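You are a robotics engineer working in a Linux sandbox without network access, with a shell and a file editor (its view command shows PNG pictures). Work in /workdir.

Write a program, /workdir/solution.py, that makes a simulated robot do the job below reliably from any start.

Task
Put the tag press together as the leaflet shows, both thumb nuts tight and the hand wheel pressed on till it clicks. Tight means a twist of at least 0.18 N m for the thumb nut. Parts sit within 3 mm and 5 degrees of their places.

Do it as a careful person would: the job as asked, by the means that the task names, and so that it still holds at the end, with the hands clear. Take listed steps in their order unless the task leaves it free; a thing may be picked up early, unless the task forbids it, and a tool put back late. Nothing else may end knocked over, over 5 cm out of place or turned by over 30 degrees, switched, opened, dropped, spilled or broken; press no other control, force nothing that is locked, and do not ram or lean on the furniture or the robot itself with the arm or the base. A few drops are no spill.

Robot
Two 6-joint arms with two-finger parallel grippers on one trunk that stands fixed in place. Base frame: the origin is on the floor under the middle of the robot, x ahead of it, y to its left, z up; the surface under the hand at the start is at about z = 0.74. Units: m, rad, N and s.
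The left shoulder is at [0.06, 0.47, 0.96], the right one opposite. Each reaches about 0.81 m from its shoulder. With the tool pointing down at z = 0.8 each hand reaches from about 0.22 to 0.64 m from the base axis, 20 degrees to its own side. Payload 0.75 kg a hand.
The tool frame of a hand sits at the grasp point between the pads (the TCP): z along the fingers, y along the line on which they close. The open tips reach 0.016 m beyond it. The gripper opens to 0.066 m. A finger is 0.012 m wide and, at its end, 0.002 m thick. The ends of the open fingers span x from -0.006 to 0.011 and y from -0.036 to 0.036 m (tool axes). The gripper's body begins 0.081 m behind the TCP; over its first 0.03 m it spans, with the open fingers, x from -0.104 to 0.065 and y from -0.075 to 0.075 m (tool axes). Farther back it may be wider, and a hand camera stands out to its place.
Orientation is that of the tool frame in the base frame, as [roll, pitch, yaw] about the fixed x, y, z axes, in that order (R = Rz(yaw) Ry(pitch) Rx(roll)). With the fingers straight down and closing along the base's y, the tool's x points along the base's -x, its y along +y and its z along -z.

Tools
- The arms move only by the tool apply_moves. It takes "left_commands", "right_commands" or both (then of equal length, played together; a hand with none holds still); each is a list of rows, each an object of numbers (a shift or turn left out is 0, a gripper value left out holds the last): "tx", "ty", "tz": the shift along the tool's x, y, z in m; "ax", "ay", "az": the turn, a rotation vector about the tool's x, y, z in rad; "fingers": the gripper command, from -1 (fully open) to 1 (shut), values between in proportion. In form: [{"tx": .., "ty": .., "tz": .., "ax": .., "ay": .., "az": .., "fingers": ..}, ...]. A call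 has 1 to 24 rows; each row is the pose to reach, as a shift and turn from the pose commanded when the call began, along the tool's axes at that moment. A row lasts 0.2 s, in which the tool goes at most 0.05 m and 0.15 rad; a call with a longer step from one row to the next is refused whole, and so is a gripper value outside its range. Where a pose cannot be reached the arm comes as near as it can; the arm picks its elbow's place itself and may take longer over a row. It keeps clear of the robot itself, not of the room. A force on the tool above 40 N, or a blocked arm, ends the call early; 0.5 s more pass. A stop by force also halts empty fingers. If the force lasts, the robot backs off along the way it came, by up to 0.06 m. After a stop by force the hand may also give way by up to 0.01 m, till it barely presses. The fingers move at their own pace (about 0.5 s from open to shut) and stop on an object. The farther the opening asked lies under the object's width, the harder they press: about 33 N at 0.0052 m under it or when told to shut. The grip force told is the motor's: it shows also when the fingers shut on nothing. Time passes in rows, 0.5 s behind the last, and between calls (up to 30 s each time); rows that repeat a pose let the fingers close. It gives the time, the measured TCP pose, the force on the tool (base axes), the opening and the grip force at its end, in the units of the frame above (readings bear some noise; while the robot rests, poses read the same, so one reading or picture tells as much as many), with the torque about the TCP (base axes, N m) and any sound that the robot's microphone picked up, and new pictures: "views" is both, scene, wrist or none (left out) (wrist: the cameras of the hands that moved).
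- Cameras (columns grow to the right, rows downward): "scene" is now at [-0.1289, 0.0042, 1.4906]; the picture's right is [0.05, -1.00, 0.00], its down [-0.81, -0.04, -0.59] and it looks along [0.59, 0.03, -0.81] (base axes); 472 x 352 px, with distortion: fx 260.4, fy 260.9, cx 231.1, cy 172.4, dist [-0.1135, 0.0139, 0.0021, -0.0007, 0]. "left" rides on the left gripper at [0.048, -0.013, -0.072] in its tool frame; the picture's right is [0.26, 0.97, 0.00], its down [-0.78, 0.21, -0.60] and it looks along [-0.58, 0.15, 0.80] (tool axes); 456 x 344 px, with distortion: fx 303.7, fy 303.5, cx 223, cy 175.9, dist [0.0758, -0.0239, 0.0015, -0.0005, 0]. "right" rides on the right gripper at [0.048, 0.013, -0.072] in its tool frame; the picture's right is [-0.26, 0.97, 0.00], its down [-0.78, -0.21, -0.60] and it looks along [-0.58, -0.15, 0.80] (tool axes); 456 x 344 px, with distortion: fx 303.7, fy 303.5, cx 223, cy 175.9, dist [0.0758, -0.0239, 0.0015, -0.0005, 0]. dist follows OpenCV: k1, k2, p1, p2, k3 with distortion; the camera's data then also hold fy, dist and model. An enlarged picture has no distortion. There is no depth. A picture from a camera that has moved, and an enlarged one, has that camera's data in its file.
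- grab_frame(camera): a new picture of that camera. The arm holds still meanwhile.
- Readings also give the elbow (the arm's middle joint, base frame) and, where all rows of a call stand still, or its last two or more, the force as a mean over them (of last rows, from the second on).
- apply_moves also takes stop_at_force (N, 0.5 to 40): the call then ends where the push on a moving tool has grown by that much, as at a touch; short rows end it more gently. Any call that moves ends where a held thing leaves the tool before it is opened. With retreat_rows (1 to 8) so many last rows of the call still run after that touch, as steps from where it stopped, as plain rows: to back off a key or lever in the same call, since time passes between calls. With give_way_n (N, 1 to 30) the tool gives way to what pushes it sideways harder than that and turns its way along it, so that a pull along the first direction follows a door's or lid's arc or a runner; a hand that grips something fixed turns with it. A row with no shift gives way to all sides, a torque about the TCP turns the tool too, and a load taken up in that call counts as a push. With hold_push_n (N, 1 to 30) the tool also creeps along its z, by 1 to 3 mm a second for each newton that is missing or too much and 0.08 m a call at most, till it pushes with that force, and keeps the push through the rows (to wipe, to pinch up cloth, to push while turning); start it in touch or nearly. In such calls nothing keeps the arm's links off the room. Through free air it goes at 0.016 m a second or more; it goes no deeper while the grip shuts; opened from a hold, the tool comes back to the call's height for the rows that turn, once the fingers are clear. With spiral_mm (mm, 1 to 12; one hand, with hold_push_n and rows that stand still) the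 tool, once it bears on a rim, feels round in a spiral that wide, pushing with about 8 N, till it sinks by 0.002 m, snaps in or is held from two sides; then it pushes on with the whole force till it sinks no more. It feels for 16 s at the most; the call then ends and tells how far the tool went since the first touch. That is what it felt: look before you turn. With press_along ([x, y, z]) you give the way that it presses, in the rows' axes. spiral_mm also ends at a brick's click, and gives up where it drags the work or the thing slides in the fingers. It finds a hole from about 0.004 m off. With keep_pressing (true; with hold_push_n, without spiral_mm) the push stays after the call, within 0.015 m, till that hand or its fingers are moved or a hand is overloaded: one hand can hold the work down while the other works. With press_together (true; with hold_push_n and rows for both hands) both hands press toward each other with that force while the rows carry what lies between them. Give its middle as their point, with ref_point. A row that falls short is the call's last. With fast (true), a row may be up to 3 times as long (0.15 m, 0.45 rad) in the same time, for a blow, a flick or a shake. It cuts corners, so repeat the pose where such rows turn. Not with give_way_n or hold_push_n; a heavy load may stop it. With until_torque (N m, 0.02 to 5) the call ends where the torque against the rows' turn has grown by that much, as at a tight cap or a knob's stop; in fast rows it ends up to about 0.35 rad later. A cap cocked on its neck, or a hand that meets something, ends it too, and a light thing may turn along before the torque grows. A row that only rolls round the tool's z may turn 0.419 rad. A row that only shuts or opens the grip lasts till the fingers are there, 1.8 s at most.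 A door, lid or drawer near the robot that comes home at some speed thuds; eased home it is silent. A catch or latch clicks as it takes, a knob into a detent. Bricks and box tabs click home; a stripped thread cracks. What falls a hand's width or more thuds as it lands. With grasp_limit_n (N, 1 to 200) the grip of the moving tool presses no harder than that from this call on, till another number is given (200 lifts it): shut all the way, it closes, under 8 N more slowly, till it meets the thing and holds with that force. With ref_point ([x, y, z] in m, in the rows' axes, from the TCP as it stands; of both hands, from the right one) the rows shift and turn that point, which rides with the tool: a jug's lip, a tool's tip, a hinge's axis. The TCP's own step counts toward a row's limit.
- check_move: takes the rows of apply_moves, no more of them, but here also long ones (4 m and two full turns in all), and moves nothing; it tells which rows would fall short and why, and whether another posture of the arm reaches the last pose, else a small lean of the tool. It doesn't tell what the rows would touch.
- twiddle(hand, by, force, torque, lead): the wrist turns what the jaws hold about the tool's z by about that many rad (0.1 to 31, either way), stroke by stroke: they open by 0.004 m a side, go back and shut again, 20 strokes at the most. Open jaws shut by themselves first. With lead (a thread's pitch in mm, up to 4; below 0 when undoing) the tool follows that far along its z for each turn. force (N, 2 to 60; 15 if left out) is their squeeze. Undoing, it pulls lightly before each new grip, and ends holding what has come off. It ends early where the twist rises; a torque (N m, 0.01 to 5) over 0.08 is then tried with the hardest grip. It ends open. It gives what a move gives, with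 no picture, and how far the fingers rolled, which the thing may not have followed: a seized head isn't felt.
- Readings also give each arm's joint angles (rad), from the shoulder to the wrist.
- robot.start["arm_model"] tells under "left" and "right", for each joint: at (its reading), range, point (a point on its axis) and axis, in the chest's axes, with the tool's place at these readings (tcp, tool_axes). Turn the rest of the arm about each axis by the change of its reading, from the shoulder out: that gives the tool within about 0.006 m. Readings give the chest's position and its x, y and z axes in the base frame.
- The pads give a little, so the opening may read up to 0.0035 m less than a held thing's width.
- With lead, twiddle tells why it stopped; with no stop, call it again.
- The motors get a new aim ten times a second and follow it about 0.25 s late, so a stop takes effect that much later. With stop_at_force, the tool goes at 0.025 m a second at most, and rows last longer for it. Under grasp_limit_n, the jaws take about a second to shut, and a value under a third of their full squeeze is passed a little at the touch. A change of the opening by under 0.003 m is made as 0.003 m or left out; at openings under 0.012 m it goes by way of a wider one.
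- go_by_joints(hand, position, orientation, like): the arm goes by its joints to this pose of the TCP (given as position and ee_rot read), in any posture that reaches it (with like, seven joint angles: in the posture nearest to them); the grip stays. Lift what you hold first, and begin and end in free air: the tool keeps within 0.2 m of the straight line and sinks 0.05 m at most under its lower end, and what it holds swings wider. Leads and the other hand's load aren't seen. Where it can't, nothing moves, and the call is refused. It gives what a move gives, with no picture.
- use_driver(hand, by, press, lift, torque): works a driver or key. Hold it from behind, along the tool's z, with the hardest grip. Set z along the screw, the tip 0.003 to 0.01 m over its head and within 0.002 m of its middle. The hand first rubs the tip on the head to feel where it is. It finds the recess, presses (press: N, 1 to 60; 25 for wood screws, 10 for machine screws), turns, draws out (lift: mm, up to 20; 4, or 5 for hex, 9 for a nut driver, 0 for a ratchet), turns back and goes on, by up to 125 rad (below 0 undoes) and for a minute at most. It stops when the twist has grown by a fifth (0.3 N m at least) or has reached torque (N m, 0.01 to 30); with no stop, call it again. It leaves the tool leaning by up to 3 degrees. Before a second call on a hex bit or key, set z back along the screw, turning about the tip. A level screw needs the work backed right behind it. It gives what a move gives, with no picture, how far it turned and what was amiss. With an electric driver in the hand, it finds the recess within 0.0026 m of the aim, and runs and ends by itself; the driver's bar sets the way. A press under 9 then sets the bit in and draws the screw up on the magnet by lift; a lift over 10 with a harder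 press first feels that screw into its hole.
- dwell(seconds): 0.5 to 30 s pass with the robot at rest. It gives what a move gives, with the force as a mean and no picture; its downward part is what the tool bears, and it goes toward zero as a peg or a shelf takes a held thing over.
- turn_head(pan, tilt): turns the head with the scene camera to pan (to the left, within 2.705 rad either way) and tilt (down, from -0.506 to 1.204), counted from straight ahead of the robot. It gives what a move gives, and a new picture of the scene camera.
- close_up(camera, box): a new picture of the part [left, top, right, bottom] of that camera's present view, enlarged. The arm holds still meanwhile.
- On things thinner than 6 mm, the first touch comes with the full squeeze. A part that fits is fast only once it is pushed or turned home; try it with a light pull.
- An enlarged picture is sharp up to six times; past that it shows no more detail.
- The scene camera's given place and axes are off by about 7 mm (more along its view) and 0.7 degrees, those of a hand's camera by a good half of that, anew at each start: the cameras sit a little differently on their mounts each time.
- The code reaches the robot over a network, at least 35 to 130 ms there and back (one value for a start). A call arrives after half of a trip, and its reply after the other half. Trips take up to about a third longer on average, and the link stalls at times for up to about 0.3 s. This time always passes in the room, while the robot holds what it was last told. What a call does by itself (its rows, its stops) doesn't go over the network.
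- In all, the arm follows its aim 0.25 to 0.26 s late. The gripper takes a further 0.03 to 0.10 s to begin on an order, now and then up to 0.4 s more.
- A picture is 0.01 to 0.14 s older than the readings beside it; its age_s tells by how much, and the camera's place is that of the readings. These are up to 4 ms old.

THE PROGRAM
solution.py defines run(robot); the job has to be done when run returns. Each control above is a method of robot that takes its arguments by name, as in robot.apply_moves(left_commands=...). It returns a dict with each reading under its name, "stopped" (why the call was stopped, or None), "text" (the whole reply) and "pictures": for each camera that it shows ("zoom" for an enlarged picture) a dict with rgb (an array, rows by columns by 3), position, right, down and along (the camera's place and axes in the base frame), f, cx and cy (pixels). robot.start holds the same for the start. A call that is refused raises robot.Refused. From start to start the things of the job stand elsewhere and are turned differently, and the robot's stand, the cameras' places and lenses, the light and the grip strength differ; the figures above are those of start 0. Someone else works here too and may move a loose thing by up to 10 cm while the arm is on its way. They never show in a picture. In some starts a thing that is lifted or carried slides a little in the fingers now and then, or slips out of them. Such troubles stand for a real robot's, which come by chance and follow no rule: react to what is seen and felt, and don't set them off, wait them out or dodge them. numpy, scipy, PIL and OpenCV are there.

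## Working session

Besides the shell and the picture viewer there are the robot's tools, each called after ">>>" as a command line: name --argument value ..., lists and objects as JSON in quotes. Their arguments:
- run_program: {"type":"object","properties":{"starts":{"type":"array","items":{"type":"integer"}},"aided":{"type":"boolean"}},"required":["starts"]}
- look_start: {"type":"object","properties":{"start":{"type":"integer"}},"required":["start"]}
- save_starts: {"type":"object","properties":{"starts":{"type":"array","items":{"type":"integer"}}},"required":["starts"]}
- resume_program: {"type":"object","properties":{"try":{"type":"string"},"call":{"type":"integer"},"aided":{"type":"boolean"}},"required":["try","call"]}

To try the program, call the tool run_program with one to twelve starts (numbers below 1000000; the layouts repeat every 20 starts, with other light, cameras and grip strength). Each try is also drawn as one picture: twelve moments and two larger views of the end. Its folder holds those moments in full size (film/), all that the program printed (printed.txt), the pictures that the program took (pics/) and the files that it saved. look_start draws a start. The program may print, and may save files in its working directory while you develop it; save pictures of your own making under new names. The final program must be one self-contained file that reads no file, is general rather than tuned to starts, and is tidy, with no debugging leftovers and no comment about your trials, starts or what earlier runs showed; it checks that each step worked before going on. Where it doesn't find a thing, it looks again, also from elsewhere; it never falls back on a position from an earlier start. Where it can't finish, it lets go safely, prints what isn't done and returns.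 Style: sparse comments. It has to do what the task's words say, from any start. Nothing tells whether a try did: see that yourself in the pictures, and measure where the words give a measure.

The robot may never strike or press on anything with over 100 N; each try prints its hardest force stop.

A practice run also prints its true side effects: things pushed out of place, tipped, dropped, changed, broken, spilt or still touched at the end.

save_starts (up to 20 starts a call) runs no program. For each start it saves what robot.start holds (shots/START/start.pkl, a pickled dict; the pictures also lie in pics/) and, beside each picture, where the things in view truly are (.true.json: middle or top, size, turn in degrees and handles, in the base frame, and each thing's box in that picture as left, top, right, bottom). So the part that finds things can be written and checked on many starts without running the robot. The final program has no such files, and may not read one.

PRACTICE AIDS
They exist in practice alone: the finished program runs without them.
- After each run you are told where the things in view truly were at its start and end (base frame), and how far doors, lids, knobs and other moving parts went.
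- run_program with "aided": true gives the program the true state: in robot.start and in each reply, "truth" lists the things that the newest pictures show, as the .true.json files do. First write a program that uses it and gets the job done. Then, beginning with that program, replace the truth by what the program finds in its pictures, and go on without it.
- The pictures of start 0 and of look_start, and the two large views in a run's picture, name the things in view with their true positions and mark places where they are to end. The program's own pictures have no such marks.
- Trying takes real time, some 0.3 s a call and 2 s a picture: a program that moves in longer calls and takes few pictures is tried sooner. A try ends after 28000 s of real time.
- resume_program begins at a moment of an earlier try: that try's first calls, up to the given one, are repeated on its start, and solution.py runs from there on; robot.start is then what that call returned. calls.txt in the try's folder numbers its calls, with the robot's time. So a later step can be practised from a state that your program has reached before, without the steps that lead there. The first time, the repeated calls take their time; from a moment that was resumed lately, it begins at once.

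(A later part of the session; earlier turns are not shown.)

```bash
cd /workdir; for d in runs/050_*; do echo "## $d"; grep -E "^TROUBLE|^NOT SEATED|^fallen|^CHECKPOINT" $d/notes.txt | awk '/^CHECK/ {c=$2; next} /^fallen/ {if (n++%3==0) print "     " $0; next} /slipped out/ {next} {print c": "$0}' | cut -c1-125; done
```

```text
## runs/050_start41
132: TROUBLE INJECT black roller at [-52.  37. 146.]
     fallen black roller 0.55 1857 1.92 [-52.39  51.85  49.88   6.5   85.94 156.26]
249: TROUBLE INJECT bed plate at [ 25.  75. 163.]
     fallen bed plate 0.44 2280 3.49 [ 31.93  77.43  67.67 -43.19  34.71  45.33]
304: NOT SEATED
449: TROUBLE INJECT bridge at [  1.  -0. 144.]
477: TROUBLE INJECT thumb nut at [ 20. -41. 139.]
539: TROUBLE INJECT hand wheel at [  0. -85.  75.]
## runs/050_start44
101: TROUBLE INJECT black roller at [ -0.  -1. 116.]
130: TROUBLE INJECT bed plate at [ -1.   0. 127.]
155: TROUBLE INJECT steel roller at [ -2.   1. 107.]
155: NOT SEATED
183: TROUBLE the steel roller is not where it was seen 
     fallen steel roller 0.19 1889 1.69 [ 144.54  -91.07   11.13   23.78   22.96 -171.6 ]
     fallen brass block 0.12 2440 -0.74 [ 78.86 125.11  16.65 108.11 -74.53  89.86]
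438: TROUBLE INJECT bridge at [  3.   1. 145.]
438: NOT SEATED
464: TROUBLE the bridge has moved 
     fallen bridge 0.56 2339 1.05 [   1.79   -0.15  115.74   -3.33 -174.9   -17.83]
503: TROUBLE the left arm was stopped: stopped in row 7 (left hand): the force on the tool passed its limit at 40 N (the read
503: TROUBLE the left arm was stopped: stopped in row 6 (left hand): the force on the tool passed its limit at 40 N (the read
     fallen bridge 0.16 1743 3.85 [   5.76  -94.67   79.53   26.29 -142.52  -54.24]
554: TROUBLE the bridge had to be drawn clear first 
     fallen bridge 0.18 2104 3.83 [  19.67  -88.22   92.54 -152.38   31.43   23.22]
596: TROUBLE the bridge is not where it was seen 
## runs/050_start48
57: TROUBLE the forked bearing does not go in 
     fallen forked bearing 0.53 1994 1.51 [-117.63  -82.03   26.76   -0.17   -0.17 -179.04]
335: TROUBLE INJECT black roller at [  0.  21. 155.]
     fallen black roller 0.64 1953 1.92 [   0.18   16.71   66.13   40.16 -105.48  -73.19]
446: TROUBLE INJECT bed plate at [ 37.  64. 155.]
     fallen bed plate 0.68 1867 4.10 [ 6.36 99.95 17.69 18.22 -5.77 -8.09]
591: TROUBLE INJECT brass block at [-36.  -4. 154.]
     fallen brass block 0.20 2296 0.67 [-33.    -3.36  70.25  45.29 -90.15  77.02]
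715: TROUBLE INJECT bridge at [  9. -15. 170.]
     fallen bridge 0.56 1774 1.03 [-81.3  -45.08  45.52   9.77 155.17  83.86]
792: TROUBLE INJECT bridge at [-58. 103. 195.]
     fallen bridge 0.14 899 0.92 [-150.38   82.13   24.87  141.7    22.2   -97.73]
977: TROUBLE INJECT hand wheel at [  1. -98.  73.]
     fallen hand wheel 0.54 2909 1.40 [ -3.7  -79.75  24.2   43.21  35.06 -72.74]
1032: TROUBLE the right arm was stopped: stopped in row 7 (right hand): the force on the tool passed its limit at 40 N (the r
     fallen hand wheel 0.39 2375 2.43 [ -14.84 -120.99   22.58  -24.48 -165.36  -11.54]
## runs/050_start50
9: TROUBLE INJECT forked bearing at [-30.  50. 174.]
     fallen forked bearing 0.23 2447 2.22 [ -40.06   92.01   26.87 -119.02   17.63   77.84]
124: TROUBLE no forked bearing is in sight 
     fallen forked bearing 0.24 2394 1.85 [-40.22  91.59  27.22 -11.67 -98.44 -42.71]
216: TROUBLE the forked bearing is not where it was seen 
     fallen forked bearing 0.24 2480 1.94 [-39.75  91.41  26.83  40.37  74.76 -11.05]
286: TROUBLE no forked bearing is in sight 
     fallen forked bearing 0.22 2468 1.96 [-39.66  91.3   26.78 101.43 -53.74 124.71]
377: TROUBLE the forked bearing is not where it was seen 
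     fallen forked bearing 0.24 2296 1.91 [-40.32  91.74  27.74 -11.98 -99.21 -44.13]
452: TROUBLE the forked bearing has moved 
     fallen forked bearing 0.23 2303 1.92 [-40.37  91.64  27.18 -12.83 -98.63 -41.64]
518: TROUBLE the forked bearing is not where it was seen 
     fallen forked bearing 0.24 2299 1.88 [ -40.19   91.53   27.41 -110.4    12.8    88.03]
585: TROUBLE the forked bearing had to be drawn clear first 
## runs/050_start52
9: TROUBLE INJECT forked bearing at [-17.  46. 176.]
     fallen forked bearing 0.56 2638 1.81 [-26.43  85.06  26.6  -19.31 178.85  -0.11]
     fallen forked bearing 0.21 2720 1.73 [142.47 111.12  17.88 -71.73  63.52  64.94]
     fallen bed plate 0.15 2036 1.84 [  61.53  122.58   70.04  -67.27    6.95 -158.34]
262: TROUBLE INJECT bed plate at [ -1.   2. 111.]
289: TROUBLE INJECT steel roller at [  7.  23. 148.]
     fallen steel roller 0.22 2251 2.69 [ 147.48   71.96    7.15    5.3     4.96 -179.39]
416: TROUBLE INJECT bridge at [  1.  -0. 137.]
442: TROUBLE INJECT thumb nut at [  3. -44. 157.]
     fallen thumb nut 0.36 203 0.34 [-134.06 -139.28  125.16  -11.24 -123.62  125.99]
575: TROUBLE INJECT hand wheel at [  0. -85.  74.]
## runs/050_start54
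144: TROUBLE INJECT black roller at [  1.  -1. 153.]
169: TROUBLE INJECT bed plate at [ -2.  -2. 161.]
193: TROUBLE INJECT steel roller at [ -1.   1. 127.]
219: TROUBLE INJECT brass block at [-43. -58. 127.]
     fallen brass block 0.61 2205 2.59 [  16.17 -122.12    9.26    0.59   -1.99 -155.65]
     fallen brass block 0.66 1394 1.62 [-52.65 -55.95  21.34   0.26  -1.08  76.88]
359: TROUBLE INJECT thumb nut at [ 21. -43. 139.]
417: TROUBLE INJECT hand wheel at [   1. -103.   75.]
417: TROUBLE the hand wheel is not to be seen in its seat 
     fallen hand wheel 0.52 2273 1.97 [  21.04  -83.02   23.03   17.55   51.15 -121.36]
482: TROUBLE the right arm was stopped: stopped in row 2 (right hand): the force on the tool passed its limit at 40 N (the re
     fallen hand wheel 0.31 2403 3.71 [ -12.95 -116.76   19.96  -84.31 -137.89  -18.52]
```

```bash
cd /workdir && wc -l src/* && cat build.sh && ls runs | tail -20
```

```text
   207 src/a_geom.py
    62 src/a_hooks.py
    95 src/b_view.py
   116 src/c_fit.py
   127 src/d_shapes.py
   126 src/d_zkinds.py
    61 src/e_kin.py
   259 src/f_arm.py
   190 src/g_scene.py
    79 src/g_zfallen.py
   264 src/h_bench.py
   214 src/i_plan.py
   204 src/j_steps.py
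   289 src/k_job.py
  2293 total
#!/bin/bash
# build.sh            -> dev build from the start
# build.sh extra.py.. -> dev build + extra files (may redefine run / SAVED)
# build.sh final      -> stripped build
cd /workdir
if [ "$1" = final ]; then cat src/[a-y]_*.py | grep -v '#dev$' > solution.py; else cat src/[a-y]_*.py "$@" > solution.py; fi
python3 -m py_compile solution.py
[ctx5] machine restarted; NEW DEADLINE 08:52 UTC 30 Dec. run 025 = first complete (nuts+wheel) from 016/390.
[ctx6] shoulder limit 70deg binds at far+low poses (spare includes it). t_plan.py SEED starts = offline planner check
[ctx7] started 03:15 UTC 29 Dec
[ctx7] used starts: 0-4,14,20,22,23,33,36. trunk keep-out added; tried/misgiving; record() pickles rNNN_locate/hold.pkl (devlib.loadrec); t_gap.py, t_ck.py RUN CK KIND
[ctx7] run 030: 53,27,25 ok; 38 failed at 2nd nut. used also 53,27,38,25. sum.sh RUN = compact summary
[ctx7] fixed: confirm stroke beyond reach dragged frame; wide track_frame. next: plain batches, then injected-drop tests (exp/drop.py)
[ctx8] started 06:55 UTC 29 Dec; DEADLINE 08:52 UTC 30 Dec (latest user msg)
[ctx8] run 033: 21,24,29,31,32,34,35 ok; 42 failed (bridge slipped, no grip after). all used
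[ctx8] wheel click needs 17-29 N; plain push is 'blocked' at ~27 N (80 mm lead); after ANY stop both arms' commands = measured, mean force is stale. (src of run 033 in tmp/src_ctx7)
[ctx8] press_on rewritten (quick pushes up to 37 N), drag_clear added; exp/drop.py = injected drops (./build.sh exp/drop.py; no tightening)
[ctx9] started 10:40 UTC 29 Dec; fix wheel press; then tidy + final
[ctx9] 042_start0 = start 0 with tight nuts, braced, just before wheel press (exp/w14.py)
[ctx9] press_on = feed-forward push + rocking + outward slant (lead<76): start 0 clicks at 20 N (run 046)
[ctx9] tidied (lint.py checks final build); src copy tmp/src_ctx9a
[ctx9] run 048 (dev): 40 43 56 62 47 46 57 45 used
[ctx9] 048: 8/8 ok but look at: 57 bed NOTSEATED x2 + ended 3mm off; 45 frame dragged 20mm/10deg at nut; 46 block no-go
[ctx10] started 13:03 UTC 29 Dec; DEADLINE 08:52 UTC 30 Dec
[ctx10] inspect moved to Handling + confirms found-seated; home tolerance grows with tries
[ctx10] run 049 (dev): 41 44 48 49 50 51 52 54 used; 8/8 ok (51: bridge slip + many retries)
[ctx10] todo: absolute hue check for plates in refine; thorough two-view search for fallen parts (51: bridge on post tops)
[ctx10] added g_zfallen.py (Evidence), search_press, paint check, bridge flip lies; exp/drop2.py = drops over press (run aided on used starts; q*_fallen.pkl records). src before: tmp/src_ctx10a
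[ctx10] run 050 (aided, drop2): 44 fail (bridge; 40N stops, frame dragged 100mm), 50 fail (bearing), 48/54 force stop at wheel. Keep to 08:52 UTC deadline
048_start45
048_start46
048_start47
048_start56
048_start57
048_start62
049_start41
049_start44
049_start48
049_start49
049_start50
049_start51
049_start52
049_start54
050_start41
050_start44
050_start48
050_start50
050_start52
050_start54
```

```bash
cd /workdir && cat src/g_zfallen.py && cat src/k_job.py
```

```text
# ---------------------------------------------------------------- finding a part that fell on or beside the press

class Evidence:
    """How far several pictures speak for a part of one kind filling each point round the press."""
    LOW, STEP, SIZE = np.array([-150, -150, -14]), 4, (80, 76, 46)

    def __init__(self, scene, kind, shots):
        self.kind, self.shots, self.scene = kind, [], scene
        self.grid = self.LOW + self.STEP * np.indices(self.SIZE).reshape(3, -1).T
        things = [(shape, T, 0.6) for shape, T in scene.things()]
        votes = sum(self.votes_of(shot, things) for shot in shots)
        for shape, T in scene.things() + [(BOARD, scene.board)]:
            P = apply(inv(T), self.grid)
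            near = np.nonzero(((P > shape.low) & (P < shape.high)).all(1))[0]
            votes[near[shape.depth(P[near]) < -1]] = -3
        votes[self.grid[:, 2] < -BOARD_THICKNESS - 2] = -3
        self.votes = votes.reshape(self.SIZE)

    def votes_of(self, shot, things):
        """Above 0 where a picture shows the part's colour and nothing else accounts for it, below 0 for other colours."""
        view, cam, hiding = shot
        tone, free = self.scene.foreground(shot)
        match = likeness(tone, self.kind.colour) ** 0.25
        vote = cv2.GaussianBlur(np.where(free, match, np.minimum(2.2 * match - 1, 0.1)), (0, 0), 1.5)
        C = apply(inv(cam), self.grid)
        uv = view.project(C)
        seen = np.nonzero(view.inside(uv) & (C[:, 2] > 30))[0]
        col, row = np.round(uv).astype(int).T
        for shape, T, grow in hiding + things:
            behind = seen[view.cover(shape, inv(cam) @ T)[row[seen], col[seen]]]
            hidden = shape.hides(apply(inv(T), cam[:3, 3]), apply(inv(T), self.grid[behind]), grow)
            seen = np.setdiff1d(seen, behind[hidden], assume_unique=True)
        self.shots.append((view, cam, hiding + things))
        votes = np.zeros(len(self.grid))
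        votes[seen] = vote[row[seen], col[seen]]
        return votes

    def mean(self, R, p, votes):
        """The mean vote over the part, for many poses at once."""
        P = self.kind.points[::len(self.kind.points) // 150 + 1] @ R.transpose(0, 2, 1) + p[:, None]
        return ndimage.map_coordinates(votes, np.moveaxis((P - self.LOW) / self.STEP, 2, 0), order=1, cval=-1).mean(1)

    def likely_poses(self, count):
        """Many poses climb to where the votes are; the best of those that differ are returned."""
        rng, n, points = np.random.default_rng(0), 4000, self.kind.points
        odds = np.maximum(ndimage.gaussian_filter(self.votes, 1), 0).ravel() ** 4 + 1e-12
        R = Rotation.from_quat(rng.normal(size=(n, 4))).as_matrix()
        p = rng.choice(self.grid, n, p=odds / odds.sum()) - (R @ rng.choice(points, n)[..., None])[..., 0]
        for size, keep in ((8, 2000), (6, 1000), (4, 500), (2, 300), (1, 300)):
            votes = ndimage.gaussian_filter(self.votes, (size - 1) / 5)
            merit = self.mean(R, p, votes)
            for _ in range(24000 // len(p)):
                turned = Rotation.from_rotvec(rng.normal(size=p.shape) * size * 2 * DEG).as_matrix() @ R
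                moved = p + rng.normal(size=p.shape) * size
                new = self.mean(turned, moved, votes)
                better = new > merit
                R[better], p[better], merit[better] = turned[better], moved[better], new[better]
            best = np.argsort(-merit)[:keep]
            R, p = R[best], p[best]
        poses = []
        for T in map(pose, p, R):
            apart = (offset(self.kind.nearest(T, U), U) / np.repeat([6, 12 * DEG], 3) for U in poses)
            if len(poses) < count and all(np.linalg.norm(x) > 1 for x in apart):
                poses.append(T)
        return poses

    def best_fit(self):
        """The pose that suits both the colours and the edges in all pictures, or None."""
        fits = []
        for T in self.likely_poses(24):
            fit = refine(self.shots, self.kind.shape, T, spread(8, 12), reaches=(10, 8, 6, 4, 3, 2))
            fit.vote = self.mean(fit.T[None, :3, :3], fit.T[None, :3, 3], self.votes)[0]
            fits.append(fit)
        self.fits = fits = sorted(fits, key=lambda f: -f.score * f.vote)
        for f in fits[:3]: note('fallen', self.kind.name, f.score, f.count, f.vote, tw(f.T))  #dev
        for view, cam, others in self.shots[::2]: snap('fallen', view, cam, [(self.kind.shape, fits[0].T, others)])  #dev
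        return fits[0] if fits[0].score > 0.33 and fits[0].vote > 0.5 else None


# ---------------------------------------------------------------- the steps of the job

class Assembly(Handling):
    PATIENCE = 12
    in_work = None

    def line_up(self, arm, goal):
        """Brings the held part before its seat, by what the cameras show."""
        kind = arm.held.kind
        self.sight_near(arm, carried(arm, goal, -kind.way * (kind.rims[0] + 20)))
        self.travel(arm, carried(arm, goal, -kind.way * (kind.rims[0] + 20)))
        arm.move(carried(arm, goal, -kind.way * (kind.rims[0] + 12)), 4)
        self.watch(arm)

    def withdraw(self, arm, goal):
        kind = arm.held.kind
        out = kind.rims[0] + 14 + astray(arm, goal) @ kind.way
        if out > 0 and np.linalg.norm(np.cross(astray(arm, goal), kind.way)) < 15:
            arm.move(pose(-kind.way * out) @ arm.tool(), 5, 0 * EZ)

    def insert(self, arm, goal):
        """Brings the held part to its seat; where it is held up, it is drawn back and aimed anew."""
        kind = arm.held.kind
        way, across = kind.way, align(-EZ, kind.way)[:, :2]
        self.tried.append((arm, carried(arm, goal, 0 * way)))
        self.line_up(arm, goal)
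        misses, nearest, shift = [], np.inf, 0 * way
        for tries in range(1, 31):
            home = 7 if kind is WHEEL else min(1.4 + 0.3 * tries, 3, kind.rims[-1] - 1)
            stuck = self.feed(arm, goal, way, kind.rims, shift)
            if -astray(arm, goal) @ way < home or tries % 3 == 1:
                if self.watch(arm) > 2:
                    misses, stuck = [], []
                    T = carried(arm, goal, 0 * way)
                    if min(self.hand_gaps(arm, T, arm.width)) < -1 or not np.isfinite(arm.strain(T, 3)):
                        raise Trouble(f'the {kind.name} has slid in the fingers')
            short, sideways = -astray(arm, goal) @ way, astray(arm, goal) @ across
            note('  home' if short < home else '  held up', tries, short, sideways, 'aimed', shift @ across)  #dev
            if short < home:
                if (np.abs(sideways) < CENTRED.get(kind, np.inf) * (1 + tries / 12)).all():
                    return
                stuck = []
            if short < nearest - 3:
                misses, nearest = [], short
            misses += stuck
            shift = across @ likely_opening([astray(arm, goal, q) @ across for q in misses], (kind is not BED, 1))
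            if tries % 10:
                arm.move(carried(arm, goal, shift - way * (short + 10)), 4, 0 * way)
            else:
                self.withdraw(arm, goal)
                self.track_frame()
                self.line_up(arm, goal)
        raise Trouble(f'the {kind.name} does not go in')

    def fit_part(self, kind):
        """Takes one part to its seat, or to a spot from which it can be taken there."""
        self.in_work = kind
        move = self.fetch(kind)
        if not move:
            return
        arm, part = move.arm, move.part
        goal = self.best_turn(arm, move.to.T, move.to.role)
        if goal is None:
            raise Trouble(f'the {kind.name} sits badly in the fingers')
        if move.to.role != 'seat':
            self.put_down(arm, goal)
            return
        try:
            self.insert(arm, goal)
            if kind is WHEEL:
                arm.busy = True
                self.press_on(arm, part)
        except Slipped:
            if np.linalg.norm(np.cross(astray(arm, goal), kind.way)) > 6:
                raise
        except Trouble:
            self.withdraw(arm, goal)
            raise
        self.let_go(arm, goal)
        arm.move(pose(-kind.way * 12) @ arm.tool(), 4)
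        arm.move(pose(-kind.way * max(kind.rims[0], 20)) @ goal @ inv(arm.in_hand), 8)
        if part.fast:
            self.take_as_seated(part)
        else:
            self.inspect(arm, part)

    def grip_nut(self, arm, nut, grip):
        """Shuts the fingers squarely on a nut that lies between them."""
        for _ in range(3):
            shot = self.shot(arm, arm.look(), [(self.press, WORLD)])
            fit = search(shot, NUT.shape, [nut.T], 24, spread((4, 4, 0.4), (0.1, 0.1, 5)), keep=3)[0]
            off = twist(inv(fit.T @ grip) @ arm.tool())
            snap('nut', shot[0], shot[1], [(NUT.shape, fit.T, shot[2])], f'{fit.score:.2f} {fit.count} {dg(offset(fit.T, nut.T)).round(1)} {dg(off).round(1)}')  #dev
            if fit.score < 0.3:
                raise Trouble('the thumb nut is not between the fingers')
            nut.T = pose(fit.T[:3, 3], rot(EZ * yaw_of(fit.T)))
            if (np.abs(off) < (3, 2.4, 3, 0.15, 0.15, 0.15)).all() and abs(arm.tool()[2, :3] @ off[:3]) < 2.2:
                break
            arm.move(raised(nut.T @ grip, 8), 7)
            arm.move(nut.T @ grip, 5)
        arm.open_to(0)
        if abs(arm.width - 27) > 3.5:
            raise Trouble('the fingers missed the thumb nut')

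    @staticmethod
    def stroke(arm, nut, angle):
        """Turns the gripped nut clockwise by up to this angle. Returns how far, and whether it stood the twist."""
        axis, start, left = pose(nut.T[:3, 3]), arm.tool(), max(nut.T[2, 3] - NUT_HOME, 0)
        moved = lambda a: raised(axis @ turn(EZ, -a) @ inv(axis), -min(a * PITCH / (2 * np.pi), left))
        step, pace = (7.5 * DEG, 50) if left > 2.5 else (5 * DEG, 30)
        angles = np.linspace(0, angle, round(angle / step) + 1)[1:]
        path = [arm.joints(arm.within_reach(moved(a) @ start)) for a in angles]
        rows, limit = arm.rows_along(arm.aims_for(path, -2 * EZ), pace), TWIST
        for some in np.array_split(rows, (len(rows) + 21) // 22):
            if stopped := arm.play(some, until_torque=limit):
                arm.ease()
                break
            limit = float(np.clip(TWIST + 0.17 - arm.moment[2], 0.12, TWIST))
        angle = angles[np.abs(np.array(path) - arm.q).sum(1).argmin()]
        done = moved(angle)
        note('stroke', nut.T[2, 3], yaw_of(inv(done)) / DEG % 360, tw(inv(done @ start) @ arm.tool()), arm.force, arm.moment, arm.width, arm.robot.t)  #dev
        nut.T = done @ nut.T
        if arm.width < 23 or np.linalg.norm((done @ start - arm.tool())[:3, 3]) > 8:
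            raise Trouble('the hand has left the thumb nut')
        return angle, bool(stopped) and 'torque' in stopped

    def tighten(self, nut):
        """Turns a nut down stroke by stroke, till it has twice stood up to the twist."""
        arm, grip, first, sweep = best_sweep(self, nut.T[:3, 3])
        if not arm.sightings:
            self.calibrate(arm)
        note('SWEEP', arm.name, sweep / DEG, tw(first @ grip))  #dev
        at_start = lambda T: NUT.nearest(pose(T[:3, 3], rot(EZ * yaw_of(T))), first @ turn(EZ, -11 * DEG))
        self.tried.append((arm, first @ grip))
        arm.set_opening(NUT_OPENING)
        for T in (viewing(first @ grip, nut.T), backed(first @ grip, 25)):
            self.travel(arm, T)
            self.locate(arm, nut, known=True)
        if np.linalg.norm((nut.T - NUT.seats[nut.seat])[:2, 3]) > 7:
            nut.seat = None
            raise Trouble('the thumb nut has come off its stud')
        nut.T, stands = at_start(nut.T), 0
        arm.move(nut.T @ grip, 6)
        for _ in range(int(20 * np.pi / sweep) + 3):
            self.grip_nut(arm, nut, grip)
            turned = wrap(yaw_of(first) - yaw_of(nut.T))
            angle, stood = self.stroke(arm, nut, 35 * DEG if stands else sweep - turned)
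            turned, stands = turned + angle, (stands + 1) * stood
            arm.open_to(NUT_OPENING)
            if stands > 1:
                break
            nut.T = at_start(nut.T)
            back = turned - wrap(yaw_of(first) - yaw_of(nut.T))
            marks = np.r_[back / DEG - 8:20:-20, 12, 5, 0]
            arm.run([arm.joints(arm.within_reach(nut.T @ turn(EZ, -a * DEG) @ grip)) for a in marks], 100)
        arm.move(backed(arm.tool(), 30))
        self.locate(arm, nut, known=True)
        note('NUT', stands > 1, tw(nut.T))  #dev
        if stands < 2 or nut.T[2, 3] > NUT_HOME + 2.5:
            raise Trouble('the thumb nut is not tight')
        nut.fast = True

    def brace(self, arm):
        """Sets the fingertips against the posts, opposite the wheel, so that the frame can't slide."""
        options = []
        for pitch in np.arange(15, 56, 5) * DEG:
            for way in SIDES:
                tips = (0, 50 + 5 * np.sin(pitch), REST + 22)
                T = backed(Grip(tips, way * EX, rot(EX * pitch) @ -EY, 0).T, 8)
                if min(self.hand_gaps(arm, backed(T, 7), 44)) > 2:
                    options.append((max(arm.strain(T), arm.strain(backed(T, 45))) + abs(pitch - 0.6), len(options), T))
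        if not options or not np.isfinite(min(options)[0]):
            raise Trouble('the frame cannot be held')
        T = min(options)[2]
        if not arm.sightings:
            self.calibrate(arm)
        arm.set_opening(44)
        self.travel(arm, backed(T, 45))
        self.sight(arm, arm.look(), wide=True)
        arm.move(backed(T, 10), 7)
        arm.move(T, 4, -8 * EY)
        note('brace', tw(T), tw(inv(T) @ arm.tool()), arm.force)  #dev

    def press_on(self, arm, wheel):
        """Pushes the wheel harder and harder, rocking it so that it doesn't bind, till it clicks."""
        other = arm.other
        self.brace(other)
        start, braced, arm.heard, other.heard = arm.tool(), other.tool(), '', ''
        hub = start @ arm.in_hand @ pose(-15 * EZ)
        for most, lean in ((76, 1.5 * DEG), (74, 0.6 * DEG)):
            leans = [turn(rot(EZ * a * DEG) @ EX, lean) for a in range(0, 361, 45)]
            rocking = [start] + [hub @ T @ inv(hub) @ start for T in leans] + [start]
            for force in (8, 12, *range(16, 31, 2)):
                # the arm counts as blocked if it trails too far; a push that slants outward spares its first joint
                slants = [force * EY + out * EX for out in range(13)]
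                slant = min(slants, key=lambda f: max(arm.trail(f), most))
                stopped = other.push([braced], -np.clip(force - 6, 8, 18) * EY) or arm.push(rocking, slant)
                note('  press', slant, dg(offset(arm.tool(), start)), arm.force, (other.tool() - braced)[:3, 3], arm.reply.get(f'{other.name}_mean force'))  #dev
                wheel.fast = any(sound in arm.heard + other.heard for sound in ('snap', 'click'))
                if wheel.fast or stopped or (arm.tool() - start)[1, 3] > 16:
                    break
            if wheel.fast or not stopped:
                break
        arm.ease()
        other.play([other.aim])
        other.ease()
        if not wheel.fast:
            raise Trouble('the hand wheel did not click')

    def clear(self):
        """Empties both hands and takes them out of the way."""
        for arm in self.arms:
            arm.busy = False
        for arm in sorted(self.arms, key=lambda a: a.held is None):
            arm.play([arm.aim])
            if arm.has_lost_hold():
                arm.held = None
            elif arm.held:
                self.set_aside(arm)
            elif self.origin is not None and apply(arm.tool(), PAD)[2] < 150:
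                arm.open_to(arm.width + 8)
                arm.move(backed(arm.tool(), 15), 7)
            self.park(arm)

    def take_stock(self):
        self.clear()
        if self.origin is None:
            self.set_origin(self.find_frame())
        else:
            self.track_frame()
        self.survey()
        if self.in_work and len(self.in_work.seats) > sum(p.kind is self.in_work for p in self.seated()):
            self.search_press(self.in_work)

    def next_step(self):
        """The first thing in the leaflet's order that is still to do, as words and as an action."""
        for kind in KINDS:
            seated = [p for p in self.seated() if p.kind is kind]
            for part in seated:
                if kind is NUT and not part.fast:
                    return 'a thumb nut is not tight', lambda: self.tighten(part)
                if kind is WHEEL and not part.fast:
                    part.seat = None
                    return self.next_step()
            if len(seated) < len(kind.seats):
                return f'a {kind.name} is not in its place', lambda: self.fit_part(kind)
        return None

    def assemble(self):
        """Returns what could not be done, or None."""
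        in_order, tries, progress = False, 0, -1
        while step := self.next_step():
            state = sum(1 + p.fast for p in self.seated())
            tries += 1
            if state > progress:
                tries, progress, self.tried = 0, state, []
            if tries > self.PATIENCE:
                return step[0]
            try:
                if not in_order:
                    self.take_stock()
                    in_order = True
                checkpoint(self); note('=====', step[0])  #dev
                step[1]()
            except Exception as trouble:
                note('TROUBLE', trouble, '' if isinstance(trouble, Trouble) else traceback.format_exc())  #dev
                print(f'Trying again: {trouble}')
                in_order = False
        return None

    def work(self):
        undone = self.assemble()
        checkpoint(self)  #dev
        for _ in range(3):
            try:
                self.clear()
                break
            except Exception as trouble:
                note('TROUBLE', trouble, '' if isinstance(trouble, Trouble) else traceback.format_exc())  #dev
                print(f'The hands are not yet clear: {trouble}')
        print(f'Not finished: {undone}, and the steps after it are not done.' if undone else 'The press is assembled.')


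def run(robot):
    robot = Counting(robot)  #dev
    if SAVED: return restore(robot, SAVED).work()  #dev
    Assembly(robot).work()
```

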